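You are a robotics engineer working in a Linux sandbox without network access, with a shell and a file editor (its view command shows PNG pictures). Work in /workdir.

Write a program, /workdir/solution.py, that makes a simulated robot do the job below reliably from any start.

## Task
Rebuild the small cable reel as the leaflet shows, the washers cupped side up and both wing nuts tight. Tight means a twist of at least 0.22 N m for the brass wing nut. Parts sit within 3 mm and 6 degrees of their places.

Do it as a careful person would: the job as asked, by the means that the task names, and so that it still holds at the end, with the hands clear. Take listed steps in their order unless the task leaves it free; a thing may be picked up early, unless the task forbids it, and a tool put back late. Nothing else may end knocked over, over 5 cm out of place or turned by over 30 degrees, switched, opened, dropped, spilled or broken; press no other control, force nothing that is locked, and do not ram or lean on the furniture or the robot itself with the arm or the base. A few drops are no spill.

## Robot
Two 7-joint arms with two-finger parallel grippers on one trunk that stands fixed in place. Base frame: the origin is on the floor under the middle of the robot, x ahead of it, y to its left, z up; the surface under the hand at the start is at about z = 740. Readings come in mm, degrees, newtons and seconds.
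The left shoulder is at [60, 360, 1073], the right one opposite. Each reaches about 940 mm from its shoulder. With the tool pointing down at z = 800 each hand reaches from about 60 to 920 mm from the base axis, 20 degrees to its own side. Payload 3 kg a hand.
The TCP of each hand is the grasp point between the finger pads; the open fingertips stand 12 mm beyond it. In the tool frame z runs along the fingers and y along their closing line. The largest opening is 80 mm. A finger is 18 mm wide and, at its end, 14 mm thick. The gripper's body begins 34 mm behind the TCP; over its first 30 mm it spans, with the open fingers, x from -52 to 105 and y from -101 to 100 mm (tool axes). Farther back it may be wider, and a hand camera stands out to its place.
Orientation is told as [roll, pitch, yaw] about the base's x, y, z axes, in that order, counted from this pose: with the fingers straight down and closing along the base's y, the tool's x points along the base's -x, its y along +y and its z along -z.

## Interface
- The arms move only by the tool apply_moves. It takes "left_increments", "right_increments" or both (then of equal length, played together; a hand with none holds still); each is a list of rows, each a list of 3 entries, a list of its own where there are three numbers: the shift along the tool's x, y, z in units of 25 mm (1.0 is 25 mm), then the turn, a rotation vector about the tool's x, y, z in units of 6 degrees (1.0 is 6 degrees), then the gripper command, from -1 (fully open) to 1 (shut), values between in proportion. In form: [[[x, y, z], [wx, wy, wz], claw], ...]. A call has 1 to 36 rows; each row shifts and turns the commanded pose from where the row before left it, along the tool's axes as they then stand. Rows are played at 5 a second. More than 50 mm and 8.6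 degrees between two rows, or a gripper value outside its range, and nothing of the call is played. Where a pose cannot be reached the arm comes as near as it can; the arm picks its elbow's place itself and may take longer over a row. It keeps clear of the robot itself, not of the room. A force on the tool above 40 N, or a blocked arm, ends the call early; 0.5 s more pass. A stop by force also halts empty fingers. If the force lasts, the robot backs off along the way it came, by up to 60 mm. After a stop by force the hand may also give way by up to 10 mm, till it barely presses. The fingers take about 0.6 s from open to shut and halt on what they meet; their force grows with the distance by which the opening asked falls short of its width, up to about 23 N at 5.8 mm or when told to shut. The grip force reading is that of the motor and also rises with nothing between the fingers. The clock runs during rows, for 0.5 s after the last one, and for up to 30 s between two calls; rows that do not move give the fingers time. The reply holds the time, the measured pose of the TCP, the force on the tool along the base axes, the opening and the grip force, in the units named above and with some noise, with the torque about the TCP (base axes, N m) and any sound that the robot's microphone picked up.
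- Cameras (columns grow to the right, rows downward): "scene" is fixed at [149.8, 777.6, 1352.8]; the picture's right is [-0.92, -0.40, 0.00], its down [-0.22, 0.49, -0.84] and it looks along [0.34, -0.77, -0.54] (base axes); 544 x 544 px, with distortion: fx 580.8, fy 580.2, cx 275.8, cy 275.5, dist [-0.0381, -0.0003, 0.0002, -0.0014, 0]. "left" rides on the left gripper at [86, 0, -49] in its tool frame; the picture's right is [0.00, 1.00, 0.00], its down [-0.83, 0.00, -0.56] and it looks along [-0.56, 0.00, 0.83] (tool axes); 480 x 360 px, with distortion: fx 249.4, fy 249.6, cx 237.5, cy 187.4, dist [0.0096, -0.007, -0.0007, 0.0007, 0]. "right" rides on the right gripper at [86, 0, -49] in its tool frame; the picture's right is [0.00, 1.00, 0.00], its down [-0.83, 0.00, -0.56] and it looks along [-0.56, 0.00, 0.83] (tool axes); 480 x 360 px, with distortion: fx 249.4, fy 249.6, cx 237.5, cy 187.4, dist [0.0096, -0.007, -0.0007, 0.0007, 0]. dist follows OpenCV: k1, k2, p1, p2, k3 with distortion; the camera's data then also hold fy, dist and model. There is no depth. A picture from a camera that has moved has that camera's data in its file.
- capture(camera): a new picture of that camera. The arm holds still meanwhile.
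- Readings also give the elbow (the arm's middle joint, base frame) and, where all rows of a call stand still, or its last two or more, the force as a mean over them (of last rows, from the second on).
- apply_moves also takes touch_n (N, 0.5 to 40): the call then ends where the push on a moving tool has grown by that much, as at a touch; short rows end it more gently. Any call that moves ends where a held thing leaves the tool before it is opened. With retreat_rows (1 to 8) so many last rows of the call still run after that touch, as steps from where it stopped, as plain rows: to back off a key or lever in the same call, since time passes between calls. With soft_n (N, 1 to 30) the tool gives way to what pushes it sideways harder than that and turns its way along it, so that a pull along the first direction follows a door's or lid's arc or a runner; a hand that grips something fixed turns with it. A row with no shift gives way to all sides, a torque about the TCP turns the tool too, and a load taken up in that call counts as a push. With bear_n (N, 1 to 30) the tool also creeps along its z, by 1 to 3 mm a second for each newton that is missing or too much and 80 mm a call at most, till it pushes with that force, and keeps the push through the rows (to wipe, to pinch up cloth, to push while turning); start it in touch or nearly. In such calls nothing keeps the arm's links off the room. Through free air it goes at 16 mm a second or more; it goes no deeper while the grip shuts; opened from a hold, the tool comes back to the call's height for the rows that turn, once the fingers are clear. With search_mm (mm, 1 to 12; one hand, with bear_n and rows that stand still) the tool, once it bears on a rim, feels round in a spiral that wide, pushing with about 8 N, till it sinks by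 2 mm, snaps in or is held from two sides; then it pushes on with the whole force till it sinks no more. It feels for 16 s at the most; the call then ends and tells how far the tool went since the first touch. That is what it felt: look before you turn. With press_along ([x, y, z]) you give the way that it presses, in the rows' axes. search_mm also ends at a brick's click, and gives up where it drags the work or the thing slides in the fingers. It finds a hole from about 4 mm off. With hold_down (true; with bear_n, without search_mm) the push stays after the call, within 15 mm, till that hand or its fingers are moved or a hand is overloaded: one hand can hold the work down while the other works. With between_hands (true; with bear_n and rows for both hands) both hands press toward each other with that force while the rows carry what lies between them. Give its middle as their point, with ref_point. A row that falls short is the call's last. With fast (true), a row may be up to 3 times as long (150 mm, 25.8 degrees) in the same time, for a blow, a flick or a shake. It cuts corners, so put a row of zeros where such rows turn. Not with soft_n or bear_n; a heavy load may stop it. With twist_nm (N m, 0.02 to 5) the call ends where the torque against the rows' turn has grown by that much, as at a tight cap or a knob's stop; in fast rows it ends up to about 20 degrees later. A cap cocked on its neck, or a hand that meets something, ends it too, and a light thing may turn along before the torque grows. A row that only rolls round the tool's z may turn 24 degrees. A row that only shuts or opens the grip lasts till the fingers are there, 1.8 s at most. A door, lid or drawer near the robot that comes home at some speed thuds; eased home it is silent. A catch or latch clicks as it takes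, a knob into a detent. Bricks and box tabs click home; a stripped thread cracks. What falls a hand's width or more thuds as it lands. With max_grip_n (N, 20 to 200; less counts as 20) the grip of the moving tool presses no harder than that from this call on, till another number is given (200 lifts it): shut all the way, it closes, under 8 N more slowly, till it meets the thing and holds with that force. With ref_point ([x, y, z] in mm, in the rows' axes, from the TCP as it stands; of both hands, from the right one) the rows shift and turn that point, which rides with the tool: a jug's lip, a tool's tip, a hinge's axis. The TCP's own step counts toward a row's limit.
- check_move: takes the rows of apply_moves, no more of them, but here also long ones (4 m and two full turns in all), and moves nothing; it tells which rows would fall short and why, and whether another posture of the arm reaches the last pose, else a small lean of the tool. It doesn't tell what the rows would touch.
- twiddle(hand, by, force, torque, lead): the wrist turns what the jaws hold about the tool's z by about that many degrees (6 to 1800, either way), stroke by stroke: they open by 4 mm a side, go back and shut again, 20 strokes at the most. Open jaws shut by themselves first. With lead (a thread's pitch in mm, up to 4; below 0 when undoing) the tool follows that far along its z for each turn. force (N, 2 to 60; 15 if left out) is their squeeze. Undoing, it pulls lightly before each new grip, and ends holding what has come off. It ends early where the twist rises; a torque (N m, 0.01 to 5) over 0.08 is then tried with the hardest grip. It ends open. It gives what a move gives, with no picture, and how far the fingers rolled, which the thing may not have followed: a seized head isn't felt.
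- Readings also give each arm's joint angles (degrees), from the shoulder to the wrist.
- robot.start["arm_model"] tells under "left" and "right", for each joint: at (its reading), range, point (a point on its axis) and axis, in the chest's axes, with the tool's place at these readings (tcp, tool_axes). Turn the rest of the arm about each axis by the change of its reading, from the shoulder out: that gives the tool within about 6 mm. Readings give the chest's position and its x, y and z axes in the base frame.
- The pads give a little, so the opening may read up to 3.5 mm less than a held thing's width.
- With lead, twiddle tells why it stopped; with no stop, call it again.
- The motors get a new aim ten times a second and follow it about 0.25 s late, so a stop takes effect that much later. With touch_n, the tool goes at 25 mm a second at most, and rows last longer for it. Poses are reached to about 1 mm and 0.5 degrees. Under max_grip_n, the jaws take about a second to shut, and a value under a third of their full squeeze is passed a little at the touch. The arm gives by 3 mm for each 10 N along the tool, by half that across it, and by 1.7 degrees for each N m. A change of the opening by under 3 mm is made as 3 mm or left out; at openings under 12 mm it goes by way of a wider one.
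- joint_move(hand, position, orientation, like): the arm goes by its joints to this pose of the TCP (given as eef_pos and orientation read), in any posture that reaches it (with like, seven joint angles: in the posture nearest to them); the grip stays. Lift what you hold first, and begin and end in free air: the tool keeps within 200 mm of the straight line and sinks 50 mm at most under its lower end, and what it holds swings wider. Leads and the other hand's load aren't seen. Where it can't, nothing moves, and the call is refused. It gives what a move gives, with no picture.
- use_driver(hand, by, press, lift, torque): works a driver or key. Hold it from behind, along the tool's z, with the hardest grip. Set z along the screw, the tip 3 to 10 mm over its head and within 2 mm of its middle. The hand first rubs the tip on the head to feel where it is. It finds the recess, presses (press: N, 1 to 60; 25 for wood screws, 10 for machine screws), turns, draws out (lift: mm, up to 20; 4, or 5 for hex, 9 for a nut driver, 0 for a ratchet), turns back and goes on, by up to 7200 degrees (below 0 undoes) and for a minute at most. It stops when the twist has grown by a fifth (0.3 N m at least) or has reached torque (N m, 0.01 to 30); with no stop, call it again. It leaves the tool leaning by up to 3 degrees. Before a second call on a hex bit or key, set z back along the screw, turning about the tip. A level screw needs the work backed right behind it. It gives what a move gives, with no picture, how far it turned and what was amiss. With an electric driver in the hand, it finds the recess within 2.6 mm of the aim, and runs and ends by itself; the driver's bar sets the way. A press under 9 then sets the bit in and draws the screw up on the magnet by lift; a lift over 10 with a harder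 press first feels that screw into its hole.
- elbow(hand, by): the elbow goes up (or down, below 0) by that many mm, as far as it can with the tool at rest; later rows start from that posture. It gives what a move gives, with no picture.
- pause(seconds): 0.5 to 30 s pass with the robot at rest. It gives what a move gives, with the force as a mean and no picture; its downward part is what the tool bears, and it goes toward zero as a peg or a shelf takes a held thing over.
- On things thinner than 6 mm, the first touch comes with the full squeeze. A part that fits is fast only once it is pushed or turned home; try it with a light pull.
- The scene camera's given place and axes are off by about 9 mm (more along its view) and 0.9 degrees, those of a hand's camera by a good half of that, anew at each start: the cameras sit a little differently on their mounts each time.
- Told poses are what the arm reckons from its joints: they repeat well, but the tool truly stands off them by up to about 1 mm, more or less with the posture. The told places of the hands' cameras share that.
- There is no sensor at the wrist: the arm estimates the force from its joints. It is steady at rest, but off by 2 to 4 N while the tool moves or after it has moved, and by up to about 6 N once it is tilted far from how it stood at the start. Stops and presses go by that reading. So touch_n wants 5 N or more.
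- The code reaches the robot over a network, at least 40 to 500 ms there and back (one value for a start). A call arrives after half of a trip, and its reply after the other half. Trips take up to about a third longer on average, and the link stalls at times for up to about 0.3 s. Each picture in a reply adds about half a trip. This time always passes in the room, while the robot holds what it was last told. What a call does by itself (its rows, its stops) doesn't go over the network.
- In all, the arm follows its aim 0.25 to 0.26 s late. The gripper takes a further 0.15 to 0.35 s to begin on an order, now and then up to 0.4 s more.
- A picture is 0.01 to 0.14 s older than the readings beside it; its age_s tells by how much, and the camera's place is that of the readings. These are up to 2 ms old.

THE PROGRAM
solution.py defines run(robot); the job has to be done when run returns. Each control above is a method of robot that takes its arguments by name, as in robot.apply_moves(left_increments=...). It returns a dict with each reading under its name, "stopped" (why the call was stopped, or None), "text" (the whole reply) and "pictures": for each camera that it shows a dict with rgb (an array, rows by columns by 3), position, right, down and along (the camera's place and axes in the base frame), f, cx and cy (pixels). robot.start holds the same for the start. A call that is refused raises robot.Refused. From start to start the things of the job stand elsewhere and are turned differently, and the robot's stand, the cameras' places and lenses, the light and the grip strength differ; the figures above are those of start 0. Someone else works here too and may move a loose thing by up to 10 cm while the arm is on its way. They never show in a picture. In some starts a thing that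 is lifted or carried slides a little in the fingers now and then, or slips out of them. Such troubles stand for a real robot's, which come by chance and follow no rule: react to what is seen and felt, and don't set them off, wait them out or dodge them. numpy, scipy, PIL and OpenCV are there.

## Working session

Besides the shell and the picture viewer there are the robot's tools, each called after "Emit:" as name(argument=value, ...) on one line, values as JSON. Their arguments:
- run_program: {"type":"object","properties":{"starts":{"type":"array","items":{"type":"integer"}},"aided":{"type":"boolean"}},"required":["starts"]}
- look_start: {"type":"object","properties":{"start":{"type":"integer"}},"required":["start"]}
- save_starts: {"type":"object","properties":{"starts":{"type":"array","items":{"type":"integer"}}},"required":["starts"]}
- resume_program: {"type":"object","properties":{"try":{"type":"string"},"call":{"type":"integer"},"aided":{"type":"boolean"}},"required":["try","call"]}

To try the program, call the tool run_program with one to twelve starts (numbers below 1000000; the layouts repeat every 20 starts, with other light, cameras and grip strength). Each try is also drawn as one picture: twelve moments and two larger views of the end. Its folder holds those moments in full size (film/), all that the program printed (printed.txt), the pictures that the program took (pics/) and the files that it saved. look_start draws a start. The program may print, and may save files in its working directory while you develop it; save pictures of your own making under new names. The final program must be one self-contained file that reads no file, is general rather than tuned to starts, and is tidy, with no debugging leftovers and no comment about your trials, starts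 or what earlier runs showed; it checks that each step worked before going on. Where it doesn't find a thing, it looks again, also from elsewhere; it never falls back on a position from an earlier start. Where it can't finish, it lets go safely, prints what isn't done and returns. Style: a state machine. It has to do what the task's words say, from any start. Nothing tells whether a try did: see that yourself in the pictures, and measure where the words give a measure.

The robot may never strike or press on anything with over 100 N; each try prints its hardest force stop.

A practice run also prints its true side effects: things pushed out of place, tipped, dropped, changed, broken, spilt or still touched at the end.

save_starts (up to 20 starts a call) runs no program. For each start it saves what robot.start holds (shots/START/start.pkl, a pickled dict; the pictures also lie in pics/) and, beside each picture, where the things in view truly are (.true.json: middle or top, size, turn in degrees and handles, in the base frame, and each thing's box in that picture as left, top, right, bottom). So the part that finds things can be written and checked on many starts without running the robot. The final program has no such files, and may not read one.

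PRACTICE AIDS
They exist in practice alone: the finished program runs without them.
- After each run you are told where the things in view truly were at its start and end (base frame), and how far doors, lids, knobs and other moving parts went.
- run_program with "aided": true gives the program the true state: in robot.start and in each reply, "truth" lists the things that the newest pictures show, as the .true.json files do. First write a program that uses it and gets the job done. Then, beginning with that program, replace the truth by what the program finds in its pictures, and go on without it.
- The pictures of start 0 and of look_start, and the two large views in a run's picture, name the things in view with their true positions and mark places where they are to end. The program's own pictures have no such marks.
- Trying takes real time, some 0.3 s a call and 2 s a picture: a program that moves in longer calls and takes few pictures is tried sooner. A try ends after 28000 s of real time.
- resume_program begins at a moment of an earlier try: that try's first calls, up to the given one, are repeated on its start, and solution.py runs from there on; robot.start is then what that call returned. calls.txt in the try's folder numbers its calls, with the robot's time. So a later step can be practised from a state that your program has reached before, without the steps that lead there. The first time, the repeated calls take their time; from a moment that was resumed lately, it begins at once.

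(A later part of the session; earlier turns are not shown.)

```bash
cd /workdir; cat src/a_motion.py
```

```text
"""Rebuilds the small cable reel: six staves, top flange, two washers, two wing nuts."""
import itertools
import math

import cv2
import numpy as np
from scipy.ndimage import map_coordinates
from scipy.spatial.transform import Rotation

UP = np.array([0.0, 0.0, 1.0])
TOOL_DOWN = np.diag([-1.0, 1.0, -1.0])
CAMERA_PLACE = np.array([86.0, 0.0, -49.0])
CAMERA_AXIS = np.array([-0.562, 0.0, 0.827])
CAMERA_SLANT = 34.2
SHOULDER = {"left": np.array([60.0, 360.0, 1073.0]), "right": np.array([60.0, -360.0, 1073.0])}
FINGERTIP, FINGER_WIDTH = 12.0, 18.0
WRIST_BEHIND, WRIST_ASIDE, WRIST_SWEEP, EASY_STRETCH = 207.0, 88.0, 160.0, 690.0


class Trouble(Exception):
    """A step did not work out."""


def vec(*values):
    return np.array(values, float)


def norm(v):
    return float(np.linalg.norm(v))


def wrap(angle, period=360.0):
    return (angle + period / 2) % period - period / 2


def heading(v):
    return math.degrees(math.atan2(v[1], v[0]))


def toward(angle):
    return vec(math.cos(math.radians(angle)), math.sin(math.radians(angle)), 0.0)


def turn(roll=0.0, pitch=0.0, yaw=0.0):
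    return Rotation.from_euler("xyz", [roll, pitch, yaw], degrees=True).as_matrix()


def spin(rotvec):
    return Rotation.from_rotvec(rotvec, degrees=True).as_matrix()


def rotvec_of(matrix):
    return Rotation.from_matrix(matrix).as_rotvec(degrees=True)


def tool_axes(angles):
    return turn(*angles) @ TOOL_DOWN


def angles_of(axes, near_yaw):
    angles = Rotation.from_matrix(axes @ TOOL_DOWN).as_euler("xyz", degrees=True)
    angles[2] = near_yaw + wrap(angles[2] - near_yaw)
    return angles


def at_height(p, z):
    return vec(p[0], p[1], z)


def off_segment(p, a, b):
    """How far p is from the line between a and b."""
    part = np.clip((p - a) @ (b - a) / ((b - a) @ (b - a)), 0.0, 1.0)
    return norm(p - a - part * (b - a))


class Link:
    """The robot and its newest readings."""

    def __init__(self, robot):
        self.robot = robot
        self.reading = dict(robot.start)
        self.stopped = None

    def call(self, name, **arguments):
        try:
            reply = getattr(self.robot, name)(**arguments)
        except self.robot.Refused as refusal:
            reply = {"stopped": f"refused: {refusal}", "text": ""}
        self.reading.update(reply)
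        self.stopped = reply["stopped"] or ("out of reach" if "out of reach" in reply["text"] else None)
        return reply


class Hand:
    """One arm. Keeps the commanded pose; its yaw counts on past a full turn, as the wrist does."""

    def __init__(self, link, side):
        self.link, self.side = link, side
        self.camera_fix, self.colour_cast = np.zeros(6), np.zeros(3, np.float32)
        self.angles = np.zeros(3)
        self.claw = -1.0
        self.angles[2] = self.wrist_yaw()
        self.sync()
        self.mount = self.tool.inverse() @ camera_pose(link.reading["pictures"][side])

    def read(self, name):
        return np.array(self.link.reading[f"{self.side}_{name}"], float)

    @property
    def gap(self):
        return float(self.read("finger_gap"))

    @property
    def true_pos(self):
        return self.read("eef_pos")

    @property
    def true_axes(self):
        return tool_axes(self.read("orientation"))

    @property
    def tool(self):
        return Pose(self.true_pos, self.true_axes)

    @property
    def aim(self):
        return Pose(self.pos, self.axes)

    @property
    def axes(self):
        return tool_axes(self.angles)

    def bearing(self, p):
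        return heading(np.asarray(p) - SHOULDER[self.side])

    def wrist_yaw(self):
        sign = 1 if self.side == "left" else -1
        return self.bearing(self.true_pos) + sign * self.read("joint angles")[6]

    def easy_yaw(self, p):
        """The yaw at which the wrist is in the middle of its range, with the tool at p."""
        return self.bearing(p) + (-45.0 if self.side == "left" else 45.0)

    def far_yaw(self, p):
        """The yaw at which the camera is on the far side of the hand, where it can look straight down on far things."""
        return self.bearing(p) + (-160.0 if self.side == "left" else 160.0)

    def stretch(self, pose):
        """How far the wrist is from the shoulder with the tool in this pose."""
        along = pose.axes[:, 2]
        arm = pose.pos - WRIST_BEHIND * along - SHOULDER[self.side]
        aside = arm - (arm @ along) * along
        return norm(arm - WRIST_ASIDE * aside / max(norm(aside), 1e-6))

    def angles_for(self, pose):
        return angles_of(pose.axes, self.easy_yaw(pose.pos))

    def strain(self, *poses):
        """How awkward the worst of these tool poses is; above 100 it is hardly in reach."""
        costs = []
        for pose in poses:
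            twist = abs(self.angles_for(pose)[2] - self.easy_yaw(pose.pos))
            costs.append(2.5 * max(0.0, self.stretch(pose) - 665.0) + 0.02 * twist + 10.0 * max(0.0, twist - 143.0))
        return max(costs)

    def sync(self):
        self.pos = self.true_pos
        self.angles = angles_of(self.true_axes, self.angles[2])

    def row_to(self, pos, angles):
        """The row that leads to this pose, which becomes the commanded one."""
        axes = self.axes
        row = [list(axes.T @ (pos - self.pos) / 25.0), list(rotvec_of(axes.T @ tool_axes(angles)) / 6.0), self.claw]
        self.pos, self.angles = np.array(pos, float), np.array(angles, float)
        return row

    def rows_to(self, pos=None, angles=None, step=40.0, count=None):
        p0, a0 = self.pos, self.angles
        shift = np.zeros(3) if pos is None else np.asarray(pos, float) - p0
        swing = np.zeros(3) if angles is None else np.asarray(angles, float) - a0
        if count is None:
            count = max(1, math.ceil(norm(shift) / step), math.ceil((abs(swing[0]) + norm(swing[1:])) / 8.3))
        return [self.row_to(p0 + shift * k / count, a0 + swing * k / count) for k in range(1, count + 1)]

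    def still(self, count=1):
        return [[[0.0, 0.0, 0.0], [0.0, 0.0, 0.0], self.claw] for _ in range(count)]

    def play(self, rows, **options):
        """Plays the rows; True if all of them ran and were reached."""
        for first in range(0, len(rows), 36):
            self.link.call("apply_moves", **{f"{self.side}_increments": rows[first:first + 36]}, **options)
            if self.link.stopped:
                self.angles[2] = self.wrist_yaw()
                self.sync()
                return False
        return True

    def rows_through(self, poses, step=40.0):
        return [row for pose in poses for row in self.rows_to(pose.pos, self.angles_for(pose), step)]

    def go(self, *poses, step=40.0):
        """Goes through free air by way of these poses."""
        if not self.play(self.rows_through(poses, step) + self.still(2)):
            raise Trouble(f"the {self.side} hand did not get through: {self.link.stopped}")

    def reaches(self, *poses):
        """Whether the arm would get through these poses; nothing moves."""
        before = self.pos, self.angles
        rows = [row for pose in poses for row in self.rows_to(pose.pos, self.angles_for(pose), count=36 // len(poses))]
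        self.pos, self.angles = before
        reply = self.link.call("check_move", **{f"{self.side}_increments": rows})
        dbg("  check", reply["text"][:200])
        return not any("fall short" in key for key in reply)

    def led(self, pose):
        """The pose to ask for so as to get to this one, if the arm goes on lagging as it does now."""
        return Pose(pose.pos + self.pos - self.true_pos, self.axes @ self.true_axes.T @ pose.axes)

    def steer(self, pose, step=10.0):
        self.go(self.led(pose), step=step)

    def feel(self, pose, step=4.0, force=8.0):
        """Goes slowly to the pose; False if it meets something on the way."""
        return self.play(self.rows_through([self.led(pose)], step), touch_n=force)

    def travel(self, pose, height):
        """Goes up to the height, across, and down to the pose."""
        way = [self.aim.at(height)] if self.pos[2] < height - 5 else []
        way += [self.drawn_in(pose.at(height))] if pose.pos[2] < height - 5 else []
        self.go(*way, pose)

    def drawn_in(self, pose):
        """The pose, shifted toward the shoulder if it is too far away."""
        while self.stretch(pose) > EASY_STRETCH:
            pose = pose.shifted(-5.0 * toward(self.bearing(pose.pos)))
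        return pose

    def set_gap(self, gap):
        self.claw = float(np.clip(1.0 - gap / 40.0, -1.0, 1.0))

    def open_to(self, gap):
        self.set_gap(gap)
        self.play(self.still())

    def look(self):
        picture = self.link.call("capture", camera=self.side)["pictures"][self.side]
        return View(picture, self)

    def viewpoint(self, target, distance, yaw, slant):
        """The pose from which the camera sees the target from that far, slanting that much from straight down.

        If that is too far away, the view leans toward the shoulder.
        """
        for lean in range(0, 31, 2):
            axes = spin(lean * np.cross(toward(self.bearing(target)), UP)) @ tool_axes((0.0, CAMERA_SLANT - slant, yaw))
            pose = Pose(target - axes @ (distance * CAMERA_AXIS + CAMERA_PLACE), axes)
            if self.stretch(pose) <= EASY_STRETCH:
                break
        return self.drawn_in(pose)

    def look_at(self, target, distance, yaw, slant, height=None):
        pose = self.viewpoint(target, distance, yaw, slant)
        self.travel(pose, pose.pos[2] if height is None else height)
        return self.look()


class Pair:
    """Both open hands at opposite sides of a flange's rim; they move as if the flange were between them."""

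    def __init__(self, hands, grips, flange, spread, half_turn):
        self.hands, self.grips, self.half_turn = hands, grips, half_turn
        self.link = hands[0].link
        self.aim, self.spread = flange, spread

    def tools(self, flange, spread):
        return [flange @ grip.shifted(spread * toward(heading(grip.pos))) for grip in self.grips]

    def middle(self, places):
        """Where the flange is with the tools at these places."""
        tools = [tool.pos for tool in self.tools(self.aim, self.spread)]
        swing = wrap(heading(places[0] - places[1]) - heading(tools[0] - tools[1]))
        return self.aim.shifted(np.mean(places, 0) - np.mean(tools, 0)).turned(swing)

    @property
    def flange(self):
        return self.middle([hand.true_pos for hand in self.hands])

    @property
    def squeeze(self):
        """By how much each hand is kept from coming nearer to the other."""
        left, right = self.hands
        return (norm(left.true_pos - right.true_pos) - norm(left.pos - right.pos)) / 2

    def led(self, flange):
        """The pose to ask for so as to get the flange there, if the arms go on lagging as they do now."""
        return flange.shifted(self.aim.pos - self.flange.pos).turned(wrap(self.aim.yaw - self.flange.yaw))

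    def carry(self, *flanges, spread=None, step=15.0, **options):
        """True if the hands got there."""
        rows = {hand: [] for hand in self.hands}
        for flange in flanges:
            shift, swing = flange.pos - self.aim.pos, wrap(flange.yaw - self.aim.yaw)
            widen = 0.0 if spread is None else spread - self.spread
            count = max(1, math.ceil(max(norm(shift), abs(widen), 3.0 * abs(swing)) / step))
            for part in np.arange(1, count + 1) / count:
                between = Pose(self.aim.pos + part * shift, yaw=self.aim.yaw + part * swing)
                for hand, tool in zip(self.hands, self.tools(between, self.spread + part * widen)):
                    rows[hand].append(hand.row_to(tool.pos, angles_of(tool.axes, hand.angles[2])))
            self.aim, self.spread = flange, self.spread + widen
        for hand in self.hands:
            rows[hand] += hand.still(2)
        for first in range(0, len(rows[self.hands[0]]), 36):
            self.link.call("apply_moves", **{f"{hand.side}_increments": rows[hand][first:first + 36] for hand in self.hands}, **options)
            if self.link.stopped:
                for hand in self.hands:
                    hand.sync()
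                self.aim = self.flange
                return False
        return True

    def go(self, *flanges, **options):
        if not self.carry(*flanges, **options):
            raise Trouble(f"the hands did not get through: {self.link.stopped}")
```

```bash
cd /workdir; cat src/d_job.py src/g_washers.py
```

```text
# ---------------------------------------------------------------- the job

BASE_FACE = TABLE + BASE_HEIGHT
BOARD_FACE = TABLE + BOARD_HEIGHT
LOOSE_FACE = TABLE + STAND_HEIGHT + FLANGE_THICKNESS
REEL_HEIGHT = STAVE_BODY + FLANGE_THICKNESS
STAVE_LIFT = BOLT_LENGTH + TENON_LENGTH + 18.0
CLEAR_HEIGHT = BASE_FACE + BOLT_LENGTH + 45.0
TURNING_HEIGHT = CLEAR_HEIGHT + 70.0
TOP_TRAVEL = BASE_FACE + BOLT_LENGTH + FLANGE_THICKNESS + 20.0
NUT_SEAT = BOLT_LENGTH - 15.0
RIM_REACH = math.sqrt(FLANGE_RADIUS ** 2 - 40.0 ** 2)
PRESS_DEPTH, LEAST_PRESS = 7.0, 15.0
THREAD_LEAD, FIRM_TWIST = 1.25, 0.40
STEEPEST_PITCH = 56.0
CAMERA_FREEDOM = (6, 6, 6, 1, 1, 1)
REST = {"left": Pose((420, 340, 1030), TOOL_DOWN), "right": Pose((420, -330, 1030), TOOL_DOWN)}
LOOKOUTS = {"left": [(550, 170), (600, 0), (550, 330), (720, 150), (420, 50)],
            "right": [(550, -270), (700, -270), (430, -300), (550, -100)]}
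RACK_LOOKOUTS = [(550, 300), (700, 280), (430, 280), (550, 420), (550, 170)]
SEARCH = np.array([radius * toward(angle) for radius, step in ((0.0, 360), (0.9, 90), (1.7, 45)) for angle in range(0, 360, step)])


def between(a, b):
    return Pose((a.pos + b.pos) / 2, yaw=a.yaw + wrap(b.yaw - a.yaw) / 2)


def upright_pitch(axis):
    """The hand's pitch at which this axis, given in the tool's frame, points up."""
    return math.degrees(math.atan2(axis[0], -axis[2]))


def rim_grip(direction, lean, sink):
    """The pose, on a flange, of an open hand whose fingers lie against the rim and reach that far under it."""
    axes = tool_axes((0, -lean, direction + 180))
    return Pose(RIM_REACH * toward(direction) - FLANGE_THICKNESS * UP - axes @ (-FINGER_WIDTH / 2, 0, FINGERTIP - sink), axes)


class Job:
    """The state machine: each state is a method that gives the name of the next one."""

    def __init__(self, robot):
        self.link = Link(robot)
        self.left, self.right = Hand(self.link, "left"), Hand(self.link, "right")
        self.base = self.top = self.rack = self.tray = self.stand = self.pair = None
        self.stock, self.filled, self.top_on = [], [], False
        self.washers_on, self.nuts_on, self.nuts_tight = [], [], []
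        self.held = self.errand = self.fallen = None
        self.width, self.place, self.beside, self.idle_twists = 0.0, None, [], []

    # ------------------------------------------------------------ shared means

    def lookouts(self, hand, first=None):
        for x, y in ([] if first is None else [first[:2]]) + LOOKOUTS[hand.side]:
            yield hand.look_at(vec(x, y, TABLE), 436, 0, 20)

    def rest(self, hand):
        hand.travel(REST[hand.side], CLEAR_HEIGHT + 60)

    def relief(self, *others):
        solids = [disc(self.base.pos, FLANGE_RADIUS + 1), *others]
        solids += [disc(self.reel.pos if self.top_on else self.top.pos, FLANGE_RADIUS + 1)]
        solids += [disc(self.bolt_tip(k), 5.0) for k in (0, 1)]
        solids += [disc(self.bolt_tip(k) - 12 * UP, WASHER_RADIUS + 1) for k in self.washers_on]
        solids += [disc(self.bolt_tip(k) + 13 * UP, NUT_SPAN / 2 + 1) for k in self.nuts_on]
        staves = [slot_pose(self.base, k) for k in self.filled if not self.top_on] + [rack_poses(self.rack)[k] for k in self.stock]
        solids += [slab(stave, 7.5, 24.5, STAVE_BODY + TENON_LENGTH) for stave in staves]
        solids += [slab(self.rack, 151, 111)] + [slab(self.rack @ Pose((x, 0, 0)), 18, 103, RACK_HEIGHT) for x in (-60, 60)]
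        if self.tray:
            solids += [slab(self.tray, 151.5, 111.5), disc(self.stand_top, STAND_RADIUS + 1.5)]
            solids += [disc(self.tray.out((PEG_ROW, y, PEG_HEIGHT)), 7.0) for y in PEG_PLACES]
        return Relief(solids)

    @property
    def reel(self):
        """Where the top flange belongs."""
        return self.base.raised(REEL_HEIGHT)

    @property
    def stand_top(self):
        return self.tray.out((STAND_PLACE, 0, STAND_HEIGHT - BOARD_HEIGHT))

    def bolt_tip(self, number):
        return bolt_pose(self.base, number).pos + BOLT_LENGTH * UP

    def grip(self, hand, thing, width, errand):
        """Shuts the fingers on the thing; errand is the state that is to carry it on."""
        hand.open_to(0)
        if not width - 5.0 < hand.gap < width + 2.5:
            raise Trouble(f"the fingers are {hand.gap:.0f} mm apart, not {width:.0f} mm")
        self.held, self.width, self.errand = hand.tool.inverse() @ thing, width, errand

    def release(self, hand, extra=10.0):
        hand.open_to(self.width + extra)
        self.held = None

    def back_off(self, hand):
        """Lifts the hand clear; unless it still carries something, it opens first."""
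        hand.play(hand.still(3))
        if self.held is None or hand.gap < 3.0:
            self.held = None
            hand.open_to(hand.gap + 14.0)
        hand.go(hand.aim.at(max(hand.pos[2], TURNING_HEIGHT)), step=15)

    def slip_over(self, hand, pose_at, above, enough, below, force, spread=1.0):
        """Lowers the held thing from above to below; where it meets an edge before it is low enough, tries beside that place."""
        for offset in spread * SEARCH:
            hand.steer(pose_at(above).shifted(offset))
            hand.feel(pose_at(below).shifted(offset), 1.5, force)
            dbg("  off", hand.true_pos - pose_at(below).pos)
            if hand.gap < self.width - 5.0:
                raise Trouble("the part has left the fingers")
            if hand.true_pos[2] < pose_at(enough).pos[2]:
                return
            hand.go(hand.aim.at(pose_at(above).pos[2]))
        raise Trouble("the part does not slip into its place")

    def locate_reel(self, hand):
        """Finds the reel anew; gives a view of it from straight above, or past the stave that the hand holds."""
        rise, model = (REEL_HEIGHT, Flange()) if self.top_on else (0.0, OpenReel(self.filled))
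        blind = self.held is not None and not self.top_on
        for distance, side in ((330, 1), (330, -1), (440, 1), (330, -1)):
            face, yaw = self.base.raised(rise), hand.far_yaw(self.base.pos)
            view = hand.look_at(face.pos + 180.0 * blind * side * toward(yaw + 90), distance - rise / 2, yaw, 4, TURNING_HEIGHT + 50 * blind)
            seen = find_flange(view, face, 260.0, model, stave_blocks(view.tool @ self.held) if blind else ())
            dbg("  reel located", seen and (seen.pos - face.pos, wrap(seen.yaw - face.yaw)))
            if seen:
                self.base = seen.at(self.base.pos[2])
                if norm(self.base.pos[:2] - face.pos[:2]) < 25.0:
                    return view
        raise Trouble("the reel is not to be seen")

    # ------------------------------------------------------------ first look

    def calibrate(self, hand, flange, first_view, stations):
        """Corrects the place and the colours of the hand's camera, from several views of a flange."""
        bearing = hand.bearing(flange.pos)
        views = [first_view] + [hand.look_at(flange.pos, distance, bearing + yaw, slant) for yaw, slant, distance in stations]
        flange = agree(views, flange)
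        flange, share = fit(Flange(), views, flange, (20, 20, 10, 0, 0, 10), (10, 6, 3, 2, 1.5), camera_freedom=CAMERA_FREEDOM)
        if share < 0.55:
            hand.camera_fix = np.zeros(6)
            raise Trouble(f"the views of the {hand.side} camera do not agree")
        ring = disc(flange.pos, 82.0)
        grey = np.array([np.median([views[-1].sample(views[-1].log[..., c], ring)]) for c in range(3)], np.float32)
        hand.colour_cast = hand.colour_cast + grey - grey.mean()
        return flange, views

    def locate_top(self):
        """The loose flange, on its stand or off it, and the view that shows it."""
        for view in self.lookouts(self.right, self.top and self.top.pos):
            for height in (LOOSE_FACE, BOARD_FACE + FLANGE_THICKNESS):
                top = find_flange(view, Pose((600, -250, height)), 420.0)
                if top and top.pos[1] < (self.base.pos[1] if self.base else 0.0) - 120.0:
                    return top, view
        raise Trouble("the loose flange is not to be seen")

    def find_top(self):
        top, view = self.locate_top()
        top, views = self.calibrate(self.right, top, view, ((-30, 15, 240), (30, 42, 260), (140, 22, 230)))
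        top = along_holes(views[1:], top)
        self.top, share = fit(Flange(holes=True), views, top, (20, 20, 10, 0, 0, 10), (2, 1.5), camera_freedom=CAMERA_FREEDOM)
        dbg("top", self.top.pos, self.top.yaw, share, self.right.camera_fix, self.right.colour_cast)
        self.stand = self.top
        self.rest(self.right)
        return "find_base"

    def find_base(self):
        for view in self.lookouts(self.left):
            base = find_flange(view, Pose((600, 50, BASE_FACE)), 420.0)
            if base and norm(base.pos - self.top.pos) > 150.0:
                break
        else:
            raise Trouble("the bolted flange is not to be seen")
        base, views = self.calibrate(self.left, base, view, ((-140, 22, 260), (-20, 42, 290), (30, 15, 270)))
        base = along_bolts(views[1:], base)
        self.base, share = fit(Flange(), views, base, (20, 20, 10, 0, 0, 10), (2, 1.5), bolt_blocks(base), CAMERA_FREEDOM)
        dbg("base", self.base.pos, self.base.yaw, share, self.left.camera_fix)
        return "find_rack"

    # ------------------------------------------------------------ washers

    def searching(self):
        """Views of the flange board, which is found anew, and then of the other places where a small part may lie."""
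        hand = self.right
        middle = self.tray.out((-30, 0, 0)) if self.tray else at_height(self.stand.pos, BOARD_FACE) - (70, 0, 0)
        for distance in (330, 440):
            view = hand.look_at(middle, distance, hand.bearing(middle), 15, CLEAR_HEIGHT + 10)
            tray = find_board(view, middle, 260.0)
            if tray:
                stands = [(view.sample(view.brassiness, disc(side.out((STAND_PLACE, 0, 35)), 25)).mean(), side) for side in (tray, tray.turned(180))]
                self.tray = max(stands, key=lambda stand: stand[0])[1]
                break
        if self.tray is None:
            raise Trouble("the flange board is not to be seen")
        yield view
        for shift, yaw in (((0, -90, 0), 0), ((0, -90, 0), 70), ((140, -130, 0), 0), ((-90, -130, 0), 0), ((0, 110, 0), 40), ((60, -420, 0), 0)):
            target = self.base.pos + shift
            yield hand.look_at(target, 360, hand.bearing(target) + yaw, 10, CLEAR_HEIGHT + 10)

    def go_over(self, hand, tool):
        """Goes to the pose at a height at which the hand clears what is on the way."""
        relief, start, end = self.relief(), hand.angles, hand.angles_for(tool)
        height = max(hand.pos[2], tool.pos[2])
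        way = [Pose(at_height(hand.pos + part * (tool.pos - hand.pos), height), tool_axes(start + part * (end - start))) for part in np.linspace(0, 1, 25)]
        hand.travel(tool, height + max(0.0, 30.0 - min(relief.room(pose, hand.gap, 40.0) for pose in way)))

    def tipping_plans(self, pitch, offset):
        """Ways to hold the thing over the stand with the hand tipped outward, that far from the middle toward the hand."""
        for yaw in range(-60, 61, 10):
            axes = tool_axes((0, pitch, self.right.bearing(self.stand_top) + 160 + yaw))
            yield 0.1 * abs(yaw), Pose(self.stand_top - offset * at_height(axes[:, 2], 0) - axes @ self.held.pos, axes)

    def lower_onto_stand(self, plans, footing, outline):
        """Sets the footing of the held thing on the stand, by the best of the plans; each is a cost and a tool pose."""
        hand, relief = self.right, self.relief()
        plans = [(cost, tool.raised(self.stand_top[2] - (tool @ self.held).out(footing)[:, 2].min())) for cost, tool in plans]
        cost, tool = min(plans, key=lambda plan: plan[0] + hand.strain(plan[1]) - 8.0 * min(0.0, relief.room(plan[1], hand.gap, hand.gap + 14)))
        dbg("  put", cost, tool.pos, relief.room(tool, hand.gap, hand.gap + 14))
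        tool = tool.raised(-min(0.0, relief.above((tool @ self.held).out(outline)), relief.room(tool, hand.gap)))
        self.go_over(hand, Pose(tool.pos + 50 * UP, tool_axes((0, 0, hand.angles_for(tool)[2]))))
        hand.go(tool.raised(50), tool.raised(10), step=25)
        hand.steer(tool.raised(7))
        hand.feel(tool.raised(-2), 1.5, 5.0)
        dbg("  down", hand.true_pos - tool.pos)

    def is_on_bolt(self, point, numbers):
        return any(norm(point - self.bolt_tip(k) + 6 * UP) < 20.0 for k in numbers)

    def check_small_parts(self):
        self.back_off(self.right)
        view = self.locate_reel(self.right)
        if self.held:
            return self.errand
        self.nuts_on = [k for k in (0, 1) if is_brass(view, self.bolt_tip(k))]
        self.washers_on = [k for k in (0, 1) if k in self.nuts_on or self.has_washer(view, k)]
        dbg("  on", self.washers_on, self.nuts_on)
        return self.next_small_part()

    def next_small_part(self):
        if len(self.washers_on) < 2:
            return "find_washer"
        if set(self.nuts_on) - set(self.nuts_tight):
            return "run_down"
        return "find_nut" if len(self.nuts_on) < 2 else "tighten"

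    def has_washer(self, view, number):
        place = Pose(self.bolt_tip(number) - 12 * UP)
        washer, share = fit(Washer(), [view], place, (2, 2, 2, 4, 4, 0), (5, 3, 2, 1.5), bolt_blocks(self.base))
        dbg("  washer placed", washer.pos - place.pos, washer.tilt, share)
        return share > 0.55 and norm(washer.pos - place.pos) < 4.0

    def find_washer(self):
        for view in self.searching():
            levels = (BOARD_FACE + 8, self.stand_top[2] + 5, self.reel.pos[2] + 5)
            washers = [washer for z in levels for washer in find_washers(view, view.on_level(view.centre, z), 220.0)]
            washers = [washer for washer in washers if not self.is_on_bolt(washer.pos, self.washers_on)]
            dbg("  washers", [w.pos for w in washers])
            if washers:
                washers.sort(key=lambda washer: norm(washer.pos - self.base.pos))
                self.place, self.beside = washers[-1].pos, [disc(washer.pos, WASHER_RADIUS) for washer in washers[:-1]]
                return "take_washer"
        raise Trouble("no washer is to be seen")

    def washer_grip(self, washer):
        relief, width, easy = self.relief(*self.beside), 2 * WASHER_RADIUS, self.right.easy_yaw(washer.pos)
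        grips = []
        for yaw in range(-135, 136, 15):
            tool = Pose(washer.pos + 4.0 * UP, tool_axes((0, 0, easy + yaw)))
            rise = max(0.0, -relief.room(tool, width, width + 10))
            grips.append((self.right.strain(tool) + 0.05 * abs(yaw) + 10.0 * rise, tool.raised(rise), rise))
        cost, tool, rise = min(grips, key=lambda grip: grip[0])
        dbg("  washer grip", cost, rise, tool.yaw)
        if rise > 8.0:
            raise Trouble("there is no room to take the washer")
        return tool, rise > 0

    def take_washer(self):
        hand = self.right
        tool, _ = self.washer_grip(Pose(self.place))
        hand.set_gap(2 * WASHER_RADIUS + 10)
        hand.travel(tool.raised(40), CLEAR_HEIGHT)
        washer, share = fit(Washer(), [hand.look()], Pose(self.place), (5, 5, 5, 2, 2, 0), (12, 6, 3, 2, 1.5))
        dbg("  washer seen", washer.pos, washer.tilt, share)
        if share < 0.55:
            raise Trouble("the washer is not where it was")
        tool, grounded = self.washer_grip(washer)
        hand.go(tool.at(hand.pos[2]))
        hand.steer(tool.raised(14))
        hand.feel(tool.raised(-2.0 * grounded), 2.0, 5.0)
        self.grip(hand, washer, 2 * WASHER_RADIUS, "set_washer")
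        hand.go(hand.aim.raised(25), step=10)
        return "set_washer"

    def sight_held_washer(self, view):
        washer, share = fit(Washer(), [view], view.tool @ self.held, (2, 2, 2, 4, 4, 0), (5, 3, 2, 1.5))
        held = view.tool.inverse() @ washer
        dbg("  held washer", held.pos, held.axes[:, 2], share)
        if share > 0.5:
            self.held = held

    def flip_washer(self):
        """Tips the washer in the fingers against the stand's edge, tips it on with the hand, and lets it fall over on the stand."""
        hand, relief, rim = self.right, self.relief(), disc((0, 0, 0), WASHER_RADIUS)
        reach, sink = 11.5, 12.5
        tools = [Pose(self.stand_top - (STAND_RADIUS + reach) * toward(yaw), tool_axes((0, 0, yaw))) for yaw in range(0, 360, 10)]
        tools = [Pose(tool.pos - tool.axes @ self.held.pos + 2.0 * UP, tool.axes) for tool in tools]
        tool = min(tools, key=lambda tool: hand.strain(tool) - min(10.0, relief.room(tool.raised(-sink), hand.gap)))
        self.go_over(hand, tool.raised(20))
        hand.steer(tool.raised(8))
        hand.feel(tool.raised(-sink), 2.0, 20.0)
        tipped = math.degrees(math.atan2(tool.pos[2] - hand.true_pos[2], reach))
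        dbg("  flip", hand.true_pos, hand.read("ft_force"), tipped)
        hand.go(hand.aim.raised(30), step=10)
        self.held = Pose(self.held.pos, turn(pitch=-tipped) @ self.held.axes)
        self.sight_held_washer(hand.look())
        self.lower_onto_stand(self.tipping_plans(STEEPEST_PITCH, 0.0), rim, rim)
        self.release(hand, 16.0)
        hand.go(hand.aim.raised(70), step=15)
        return "find_washer"

    def sight_reel(self, view, blocks=()):
        blocks = [*blocks, *bolt_blocks(self.base), *[block(Pose(self.bolt_tip(k)), (-18, -18, -17), (18, 18, -11)) for k in self.washers_on]]
        seen, share = fit(Flange(), [view], self.reel, (6, 6, 1, 0, 0, 4), (14, 8, 4, 2, 1.5), blocks)
        dbg("  reel seen", seen.pos - self.reel.pos, wrap(seen.yaw - self.reel.yaw), share)
        if share < 0.55:
            raise Trouble("the reel is not where it was")
        self.base = seen.raised(-REEL_HEIGHT)

    def over_bolt(self, number, rise, yaw):
        """The tool pose that holds the thing level, its origin that far above the bolt's tip."""
        axes = tool_axes((0, 0, yaw))
        up = axes @ self.held.axes[:, 2]
        axes = spin(np.degrees(np.cross(up, UP))) @ axes
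        return Pose(self.bolt_tip(number) + rise * UP - axes @ self.held.pos, axes)

    def set_washer(self):
        hand, number = self.right, min({0, 1} - set(self.washers_on))
        self.sight_held_washer(hand.look())
        yaw = hand.bearing(self.base.pos) + 15
        hand.travel(self.over_bolt(number, 40, yaw), CLEAR_HEIGHT)
        view = hand.look()
        self.sight_held_washer(view)
        self.sight_reel(view, [block(view.tool @ self.held, (-19, -19, -5), (19, 19, 1))])
        hand.steer(self.over_bolt(number, 16, yaw))
        self.slip_over(hand, lambda rise: self.over_bolt(number, rise, yaw), 7.0, -5.0, -7.0, 5.0)
        self.release(hand)
        hand.go(hand.aim.raised(45), step=15)
        if not self.has_washer(hand.look(), number):
            raise Trouble("the washer does not lie round its bolt")
        self.washers_on.append(number)
        return self.next_small_part()
```

```bash
cd /workdir; cat src/h_nuts.py src/i_run.py dev/main.py dev/fw.py dev/build.sh dev/lg.sh dev/hooks.py
```

```text
    # ------------------------------------------------------------ wing nuts

    def find_nut(self):
        for view in self.searching():
            relief = self.relief()
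            places = [relief.hit(view, pixel, 8.0) for pixel, _ in brass_patches(view, 40)]
            places = [p for p in places if not self.is_on_bolt(p, self.nuts_on) and p[0] < self.base.pos[0] + 260.0]
            dbg("  nuts", places)
            if places:
                places.sort(key=lambda p: norm(p - self.stand_top))
                self.place, self.beside = places[0], [disc(p + 14 * UP, NUT_SPAN / 2) for p in places[1:]]
                return "take_nut"
        raise Trouble("no wing nut is to be seen")

    def nut_grips(self, nut):
        """Ways to take the nut from above: cost, tool pose, width, opening, how far the fingers reach past it, and the next state."""
        hand, relief = self.right, self.relief(*self.beside)
        tips = ((-NUT_SPAN / 2, 0, WING_TIP_HEIGHT), (NUT_SPAN / 2, 0, WING_TIP_HEIGHT))
        leans = (0, -8, -14, -20, -26) if nut.tilt > 12 else (0,)
        ways = [(tips, 9.0, offset, roll, lean, 2 * abs(offset) + 10 * (1 - roll)) for offset in (0, -4, 4) for roll in (1.0, 0.5, 0.0) for lean in leans]
        if 70 < nut.tilt < 105:
            ways += [(((0, 0, 0), (0, 0, 16.5)), spare, 0, 0.0, 0, 36 - spare) for spare in (16.0, 11.0)]
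        if nut.tilt > 30:
            ways += [(((side * 20.3, 0, 14.2), (side * 12.0, 0, 20.4)), 9.0, 0, 0.0, 0, 45) for side in (-1, 1)]
        for (ends, spare, offset, roll, lean, bother), flip in itertools.product(ways, (90, -90)):
            a, b = nut.out(ends)
            axes = tool_axes((0, 0, heading(b - a) + flip))
            along = (b - a) @ axes
            axes = axes @ turn(roll=np.clip(roll * math.degrees(math.atan(along[2] / along[1])), -35, 35)) @ turn(pitch=lean)
            width, askew = np.abs((b - a) @ axes)[1:]
            deepest = Pose((a + b) / 2, axes) @ Pose((offset, 0, askew / 2 + 10.0 - FINGERTIP))
            depth = next((d for d in np.arange(10.0, 2.4, -0.5) if relief.room(deepest.backed(10.0 - d), width, width + spare) >= 0), None)
            if depth is None:
                continue
            errand, pitch = "lay_nut", upright_pitch(nut.axes[:, 2] @ axes)
            if ends is tips and -20 < pitch < STEEPEST_PITCH + 26:
                errand = "set_nut" if nut.tilt < 12 else "stand_nut"
                bother += 0.8 * max(0.0, pitch - STEEPEST_PITCH - 10)
            tool = deepest.backed(10.0 - depth)
            cost = bother + 70 * (errand == "lay_nut") + 0.2 * abs(lean) + 2 * askew - 6 * min(depth, 6.0) + hand.strain(tool)
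            yield cost, tool, width, width + spare, depth, errand

    def take_nut(self):
        hand = self.right
        nut = find_nut([self.close_view(self.place, yaw) for yaw in (-45, 45)], self.place)
        grips = list(self.nut_grips(nut))
        if not grips:
            raise Trouble("there is no room to take the wing nut")
        cost, tool, width, opening, depth, errand = min(grips, key=lambda grip: grip[0])
        dbg("  nut grip", cost, tool.pos, 180 - tool.tilt, width, depth, errand)
        hand.set_gap(opening)
        self.go_over(hand, tool.backed(32))
        seen, misfit = fit_nut([Silhouette(hand.look(), nut.out(NUT_MIDDLE), 10.0)], nut, (1, 1, 1, 2, 2, 2))
        dbg("  nut seen", seen.pos - nut.pos, misfit)
        if misfit > 0.3:
            raise Trouble("the wing nut is not where it was")
        tool = tool.shifted(at_height(seen.out(NUT_MIDDLE) - nut.out(NUT_MIDDLE), 0))
        hand.steer(tool.backed(depth + 16))
        hand.feel(tool.backed(-1.0 if depth < 5 else 0.7), 2.0, 5.0)
        dbg("  down", hand.true_pos - tool.pos)
        if hand.true_pos[2] > tool.pos[2] + max(2.0, depth - 2.0):
            raise Trouble("the fingers met something over the wing nut")
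        self.grip(hand, seen, width, errand)
        dbg("  gap", hand.gap)
        hand.go(hand.aim.backed(10), hand.aim.backed(10).raised(15), step=10)
        return errand

    def close_view(self, place, yaw):
        hand, relief = self.right, self.relief()
        tool = hand.viewpoint(place, 150, hand.easy_yaw(place) + yaw, 30)
        while relief.room(tool, hand.gap) < 10.0:
            tool = tool.shifted(-10.0 * tool.axes @ CAMERA_AXIS)
        self.go_over(hand, tool)
        return hand.look()

    def sight_held_nut(self, view):
        """Corrects the nut's place in the hand, if enough of it shows."""
        guess = view.tool @ self.held
        if view.hand.gap < 3.0:
            raise Trouble("the wing nut has left the fingers")
        if self.width > NUT_SPAN - 5.0:
            nut, misfit = fit_nut([Silhouette(view, guess.out(NUT_MIDDLE), 20.0)], guess, (2, 2, 2, 8, 8, 8) if guess.tilt > 12 else (1, 1, 1, 1, 1, 1))
            held = view.tool.inverse() @ nut
            dbg("  held nut", held.pos, held.axes[:, 2], held.axes[:, 0], misfit)
            if misfit < 0.35:
                self.held = held

    def lay_nut(self):
        """Lays the nut on the stand with its lower wing over the edge, where the fingers get at the tips of both wings."""
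        hand, relief = self.right, self.relief()
        self.sight_held_nut(hand.look())
        bore = TOOL_DOWN @ self.held.axes[:, 2]
        axes = spin(np.cross(bore, UP) / norm(np.cross(bore, UP)) * np.clip(-math.degrees(math.asin(bore[2])), -30, 30)) @ TOOL_DOWN
        plans = []
        for yaw in range(0, 360, 10):
            tool = Pose((0, 0, 0), turn(yaw=yaw) @ axes)
            nut = tool @ self.held
            wing = -np.sign(nut.axes[2, 0]) * nut.axes[:, 0]
            tool = tool.shifted(self.stand_top + (STAND_RADIUS - 12.5) * toward(heading(wing)) + 8 * UP - nut.out((0, 0, 14)))
            regrip = Pose((tool @ self.held).out((0, 0, WING_TIP_HEIGHT)), tool_axes((0, 0, heading(nut.axes[:, 2]) + 180)))
            plans.append((2 * hand.strain(regrip) + max(0.0, -5.0 - relief.room(regrip, 50.0)), tool))
        return self.put_nut_on_stand(plans)

    def put_nut_on_stand(self, plans):
        self.lower_onto_stand(plans, NUT_PARTS[0], np.vstack(NUT_PARTS))
        self.place = (self.right.tool @ self.held).out(NUT_MIDDLE)
        self.release(self.right, 14.0)
        self.right.go(self.right.aim.raised(55), step=15)
        return "take_nut"

    def stand_nut(self):
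        self.sight_held_nut(self.right.look())
        return self.put_nut_on_stand(self.tipping_plans(min(STEEPEST_PITCH, upright_pitch(self.held.axes[:, 2])), 20.0))

    def set_nut(self):
        hand, number = self.right, min({0, 1} - set(self.nuts_on))
        yaw = hand.easy_yaw(self.base.pos) + 15
        self.held = Pose(self.held.pos, [[0, 1, 0], [1, 0, 0], [0, 0, -1]])
        self.sight_held_nut(hand.look())
        hand.travel(self.over_bolt(number, 28, yaw), CLEAR_HEIGHT + 10)
        view = hand.look()
        self.sight_held_nut(view)
        self.sight_reel(view, [block(view.tool @ self.held, (-20, -9, -1), (20, 9, 22))])
        hand.steer(self.over_bolt(number, 12, yaw))
        self.slip_over(hand, lambda rise: self.over_bolt(number, rise, yaw), 3.0, -2.0, -4.0, 5.0)
        hand.feel(self.over_bolt(number, -9, yaw), 1.0, 5.0)
        dbg("  nut off", (hand.tool @ self.held).pos - self.bolt_tip(number))
        self.release(hand, 14.0)
        self.nuts_on.append(number)
        return "run_down"

    def sight_nut_on_bolt(self, number):
        """Where the nut is on its bolt, and which way its wings point."""
        hand, tip = self.right, self.bolt_tip(number)
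        hand.set_gap(NUT_SPAN + 14)
        views = [self.close_view(tip, yaw) for yaw in (-40, 50)]
        self.sight_reel(views[1])
        tip = self.bolt_tip(number)
        silhouettes = [Silhouette(view, tip, 20.0) for view in views]
        guess = min((Pose(tip - 11 * UP, yaw=yaw) for yaw in range(0, 180, 15)), key=lambda nut: nut_misfit(silhouettes, nut))
        nut, misfit = fit_nut(silhouettes, guess, (1, 1, 5, 1, 1, 20))
        dbg("  nut on bolt", nut.pos - tip, nut.tilt, nut.yaw, misfit)
        if misfit > 0.9 or norm((nut.pos - tip)[:2]) > 3.0:
            raise Trouble("the wing nut is not on its bolt")
        return Pose(at_height((tip + nut.pos) / 2, nut.pos[2]), yaw=nut.yaw)

    def clamp_nut(self, hand, foot, yaw):
        """Takes the nut by its barrel, so that the fingers' edges drive the wings, and bears down on it."""
        tool = Pose(foot + (FINGERTIP + 6.0) * UP, tool_axes((0, 0, yaw)))
        hand.go(tool)
        hand.steer(tool)
        hand.open_to(0)
        if abs(hand.gap - 14.5) > 3:
            raise Trouble("the fingers are not on the nut's barrel")
        self.bear_down(hand)

    def bear_down(self, hand):
        """Presses the reel on the table, so that it does not turn with the nut."""
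        for _ in range(2):
            hand.play(hand.rows_to(at_height(hand.pos, hand.true_pos[2] - PRESS_DEPTH), count=2) + hand.still(2))
            if hand.read("ft_force")[2] > LEAST_PRESS + 3.0:
                return

    def let_go_of_nut(self, hand):
        hand.play(hand.rows_to(at_height(hand.pos, hand.true_pos[2])) + hand.still(1))
        hand.open_to(NUT_SPAN + 14)

    def reel_swing(self, hand):
        """By how much the reel has turned since it was last sighted, as far as the hand at a nut can see."""
        view = hand.look()
        seen, share = fit(Flange(), [view], self.reel, (2, 2, 0.5, 0, 0, 6), (14, 8, 4, 2, 1.5), [block(self.reel, (-55, -21, 0), (55, 21, 24))])
        dbg("  swing", wrap(seen.yaw - self.reel.yaw), share)
        return wrap(seen.yaw - self.reel.yaw) if share > 0.5 else 0.0

    def twist_home(self, hand, end, idle):
        """Turns the nut on in short steps, no farther than to the end; True once it takes a firm twist."""
        twists, swing = [0.0, 0.0], self.reel_swing(hand)
        while hand.angles[2] > end + 1 and len(twists) < 12:
            hand.play(hand.rows_to(angles=hand.angles - (0, 0, min(5, hand.angles[2] - end)), count=2) + hand.still(2))
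            twists.append(hand.read("torque")[2] - idle)
            dbg("  twist", twists[-1], hand.read("ft_force"))
            reel_slips = self.reel_swing(hand) < swing - 2.5 and hand.read("ft_force")[2] > LEAST_PRESS
            if sorted(twists[-3:])[-2] >= FIRM_TWIST or (reel_slips and max(twists[-3:]) >= FIRM_TWIST - 0.1):
                return True
        return False

    def screw(self, number, strokes):
        """Turns the nut, half a turn at a time, till it is tight."""
        hand = self.right
        nut = self.sight_nut_on_bolt(number)
        seat = self.base.pos[2] + NUT_SEAT
        foot = at_height(nut.pos, max(nut.pos[2], seat))
        start = hand.easy_yaw(foot) + 70 + wrap(nut.yaw + 5 - hand.easy_yaw(foot) - 70, 180)
        self.go_over(hand, Pose(foot + 50 * UP, tool_axes((0, 0, start))))
        for stroke in range(strokes):
            self.clamp_nut(hand, foot, start)
            self.idle_twists.append(hand.read("torque")[2])
            tight, end = False, max(start - 180, hand.easy_yaw(foot) - 150)
            while not tight and hand.angles[2] > end + 1:
                pace = 15 if foot[2] > seat + 3.0 else 6
                if not hand.play(hand.rows_to(angles=(0, 0, end), count=math.ceil((hand.angles[2] - end) / pace)) + hand.still(2), twist_nm=0.35):
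                    self.bear_down(hand)
                    tight = self.twist_home(hand, end, np.mean(self.idle_twists))
            dbg("  stroke", stroke, hand.true_pos, hand.read("ft_force"), hand.read("torque")[2], hand.gap)
            self.let_go_of_nut(hand)
            if tight:
                hand.go(hand.aim.raised(45))
                return
            start, foot = end + 180, at_height(foot, max(foot[2] - THREAD_LEAD / 2, seat))
        raise Trouble("the nut does not come down")

    def run_down(self):
        number = min(set(self.nuts_on) - set(self.nuts_tight))
        self.screw(number, 20)
        self.locate_reel(self.right)
        if self.sight_nut_on_bolt(number).pos[2] > self.base.pos[2] + NUT_SEAT + 2.5:
            raise Trouble("the nut binds above its washer")
        self.nuts_tight.append(number)
        return self.next_small_part()

    def tighten(self):
        """Tries both nuts again, with the fingers clear of the washers and the reel drawn together."""
        for number in self.nuts_tight:
            self.screw(number, 4)
        return "finish"

    def finish(self):
        self.rest(self.right)
        return None


AFTER_TROUBLE = {
    "find_top": ("find_top",),
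    "find_base": ("find_base",),
    "check_staves": ("check_staves", "find_rack", "take_stave", "set_stave", "find_stave", "fetch_stave", "rack_stave", "drag_stave"),
    "check_top": ("check_top", "take_top", "set_top"),
    "check_small_parts": ("check_small_parts", "find_washer", "take_washer", "set_washer", "flip_washer", "find_nut", "take_nut",
                          "lay_nut", "stand_nut", "set_nut", "run_down", "tighten", "finish"),
}
def run(robot):
    job, state = _make(robot, SAVED)
    state, troubles = START_AT or state or "find_top", 0
    while state and state != STOP_AT:
        _note(job, state)
        try:
            state = getattr(job, state)()
        except Trouble as t:
            dbg('TROUBLE', state, t); print('TROUBLE', state, _n[0], str(t)[:90])
            troubles += 1
            if troubles > MAX_TROUBLES: job.left.look(); job.right.look(); return
            state = next(check for check, states in AFTER_TROUBLE.items() if state in states)
    _note(job, state); print('END', state)
    if state is None: job.right.look_at(job.reel.pos, 200, 0, 40); job.rest(job.right)
START_AT = None
MAX_TROUBLES = 4
_sw = Job.set_washer
_c = [0]
def _set(self):
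    _c[0] += 1
    self.sight_held_washer(self.right.look())
    dbg('TRUTH', [(t['centre'], t['tilt']) for t in truth(self.link, 'washer')])
    return 'flip_washer' if _c[0] < 4 else 'take_top'
Job.set_washer = _set
#!/bin/bash
# usage: build.sh [stop_state] [state file] [extra dev file]
cd /workdir
{ cat src/*.py dev/hooks.py; echo "STOP_AT = '${1}'"; if [ -n "$2" ]; then echo "SAVED = $(cat $2)"; else echo "SAVED = None"; fi; cat dev/main.py; [ -n "$3" ] && cat $3; } > solution.py
python3 -m py_compile solution.py && echo built
#!/bin/bash
# usage: lg.sh run  -> notes only
grep -vE "^   #" /workdir/runs/$1/log.txt | cut -c1-${2:-170}

import pickle as _pk
_log = open('log.txt', 'w')
def dbg(*a):
    print(*[round(float(x), 2) if isinstance(x, float) else x for x in a], file=_log, flush=True)
np.set_printoptions(precision=2, suppress=True, linewidth=200)
_call = Link.call
_n = [0]
def _logged(self, name, **a):
    r = _call(self, name, **a)
    _n[0] += 1
    if name == 'capture':
        pic = dict(r['pictures'][a['camera']])
        rd = {k: v for k, v in self.reading.items() if k not in ('pictures', 'arm_model', 'text')}
        h = getattr(_job[0], a['camera'], None) if _job else None
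        _pk.dump({'pic': pic, 'reading': rd, 'side': a['camera'], 'fix': h and h.camera_fix, 'cast': h and h.colour_cast, 'mount': h and (h.mount.pos, h.mount.axes)}, open(f'v{_n[0]:03d}.pkl', 'wb'))
        dbg(f'   #{_n[0]} capture {a["camera"]}')
        _watch(r)
    elif name != 'check_move':
        for s in ('left', 'right'):
            if f'{s}_increments' in a or a.get('hand') == s or name == 'pause':
                g = lambda k: self.reading[f'{s}_{k}']
                opt = {k: (np.round(v, 1).tolist() if isinstance(v, list) else v) for k, v in a.items() if 'increments' not in k}
                dbg(f'   #{_n[0]} t{self.reading["clock"]} {name[:5]} {s[0]} n{len(a.get(s + "_increments", []))} p{g("eef_pos")} o{g("orientation")} F{g("ft_force")} T{g("torque")} g{g("finger_gap")}/{g("grasp_force")} j{[round(x) for x in g("joint angles")]} e{[round(x) for x in g("elbow")]}'.replace(', ', ','), opt or '')
        for l in r['text'].split('\n'):
            if not l.startswith(('left_', 'right_', 'clock', 'chest', 'left joints allow', 'right joints allow', 'truth')): dbg('      >>', l[:400])
    return r
Link.call = _logged
_job = []
_known = []
def _watch(r):
    for t in r.get('truth') or []:
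        c = np.array(t['centre']); same = [k for k in _known if k[0] == t['name'] and norm(k[1] - c) < 6]
        if same: same[0][1] = c
        else:
            _known.append([t['name'], c])
            if _n[0] > 0 and (c[2] < 815 or 'leaf' in t['name']): dbg('   NEW', _n[0], t['name'], c, t['yaw'], t['tilt'])
def truth(link, name):
    return [t for t in link.reading['truth'] if name in t['name']]
def _flat(x):
    if isinstance(x, Pose): return ('POSE', x.pos.tolist(), x.axes.tolist())
    if isinstance(x, np.ndarray): return ('ARR', x.tolist())
    if isinstance(x, (list, tuple)): return [_flat(y) for y in x]
    if isinstance(x, dict): return {k: _flat(y) for k, y in x.items()}
    if isinstance(x, (np.floating, np.integer, np.bool_)): return x.item()
    return x
def _unflat(x):
    if isinstance(x, tuple) and x[0] == 'POSE': return Pose(x[1], x[2])
    if isinstance(x, tuple) and x[0] == 'ARR': return np.array(x[1])
    if isinstance(x, list): return [_unflat(y) for y in x]
    if isinstance(x, dict): return {k: _unflat(y) for k, y in x.items()}
    return x
def _note(job, state):
    dbg('STATE', state, 'after call', _n[0])
    d = {k: v for k, v in job.__dict__.items() if k not in ('link', 'left', 'right', 'pair')}
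    hs = {s: {k: v for k, v in getattr(job, s).__dict__.items() if k != 'link'} for s in ('left', 'right')}
    open(f'state{_n[0]:03d}.txt', 'w').write(repr(_flat({'state': state, 'job': d, 'hands': hs, 'n': _n[0]})))
def _make(robot, saved):
    if not saved:
        _watch(robot.start); job = Job(robot); _job.append(job); return job, None
    saved = _unflat(saved)
    robot.start['pictures'] = {s: dict(position=[0, 0, 0], right=[1, 0, 0], down=[0, 1, 0], along=[0, 0, 1]) for s in ('left', 'right')}
    job = Job(robot); job.__dict__.update(saved['job'])
    for s in ('left', 'right'): getattr(job, s).__dict__.update(saved['hands'][s])
    _n[0] = saved['n']; _job.append(job)
    return job, saved['state']
```

```bash
cd /workdir; dev/lg.sh 032_start5 220 | tail -60
```

```text
   NEW 150 reel stave [477.   6. 797.] -144.0 0
   NEW 150 cupped washer [ 348. -218.  761.] -104.0 0
   NEW 150 cupped washer [ 336. -269.  761.] -104.0 0
   NEW 150 brass wing nut [ 371. -393.  757.] -129.0 90
   NEW 150 brass wing nut [ 363. -326.  757.] -180.0 90
   NEW 150 flange board [ 438. -324.  762.] -104.0 0
   NEW 150 stave board [467. 282. 750.] -97.0 0
  board [ 438.12 -324.33  749.  ] -13.56 0.95
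  washers [array([ 348.07, -217.82,  760.96]), array([ 335.89, -268.7 ,  761.32])]
STATE take_washer after call 150
  washer grip 0.0 0.0 -116.69
   NEW 152 leaflet [745. -95. 873.] -93.0 0
  washer seen [ 336.18 -268.55  762.98] 1.05 1.0
  washer grip 0.0 0.0 -116.68
STATE set_washer after call 157
   NEW 158 cupped washer [ 336. -269.  786.] -103.0 0
  held washer [ 0.21 -0.08  3.91] [ 0.03  0.01 -1.  ] 0.84
TRUTH [([348.0, -218.0, 761.0], 0), ([336.0, -269.0, 786.0], 0)]
STATE flip_washer after call 158
  flip [ 440.5 -370.4  779. ] [-4.2 -0.6  6.7] 43.5
   NEW 163 cupped washer [ 441. -369.  804.] -120.0 50
  held washer [ 0.2  -0.05  2.69] [ 0.71  0.02 -0.7 ] 0.94
  put 0.0 [ 479.6  -334.26  788.59] -9.58
      >> right hand out of reach, approached as far as the arm can: row 5 (row 5: joint 6 at its end (1 is at the shoulder); short by 1.0 mm and 4.0 degrees)
TROUBLE flip_washer the right hand did not get through: out of reach
STATE check_small_parts after call 165
  reel located (array([ 0.75,  0.13, -1.15]), 0.28168096253494923)
STATE set_washer after call 169
  held washer [ 0.07 -0.07  2.6 ] [ 0.71  0.01 -0.7 ] 0.89
TRUTH [([348.0, -218.0, 761.0], 0), ([402.0, -39.0, 1045.0], 20)]
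STATE flip_washer after call 170
  flip [ 440.  -369.8  777.3] [-3.  -0.9  0.9] 44.5
  held washer [ 0.07 -0.07  2.6 ] [1.   0.01 0.  ] 0.0
  put 0.0 [ 479.74 -334.32  795.49] -2.69
      >> right hand out of reach, approached as far as the arm can: row 5 (row 5: joint 6 at its end (1 is at the shoulder); short by 0.0 mm and 4.0 degrees)
TROUBLE flip_washer the right hand did not get through: out of reach
STATE check_small_parts after call 177
  reel located (array([ 0.08,  0.13, -1.03]), 0.0045793405801077824)
STATE set_washer after call 181
  held washer [ 0.07 -0.07  2.6 ] [1.   0.01 0.  ] 0.0
TRUTH [([348.0, -218.0, 761.0], 0), ([403.0, -37.0, 1044.0], 21)]
STATE flip_washer after call 182
  flip [ 440.5 -370.2  776.4] [-0.1  1.5  0.5] 46.69
  held washer [ 0.07 -0.07  2.6 ] [0.68 0.01 0.73] 0.0
  put 0.0 [ 479.74 -334.32  803.14] 4.97
  down [-0.04  0.02 -1.54]
STATE find_washer after call 193
   NEW 195 cupped washer [ 482. -335.  786.] -3.0 0
  board [ 438.59 -323.9   749.  ] -13.46 0.9
  washers [array([ 348.43, -217.68,  761.32]), array([ 479.3 , -335.24,  792.62])]
STATE take_washer after call 195
  washer grip 0.0 0.0 -131.62
  washer seen [ 482.07 -335.98  789.16] 0.53 1.0
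  washer grip 28.38 2.84 -131.74
      >> stopped in row 9 (right hand): the force on the tool changed by as much as was asked; the commanded pose now lies on the row's line, as far along as the tool got
STATE set_washer after call 202
   NEW 203 cupped washer [ 482. -336.  811.] -3.0 0
  held washer [-0.53 -0.11  8.63] [ 0.03  0.   -1.  ] 1.0
TRUTH [([349.0, -218.0, 761.0], 0), ([482.0, -336.0, 811.0], 0)]
STATE take_top after call 203
```

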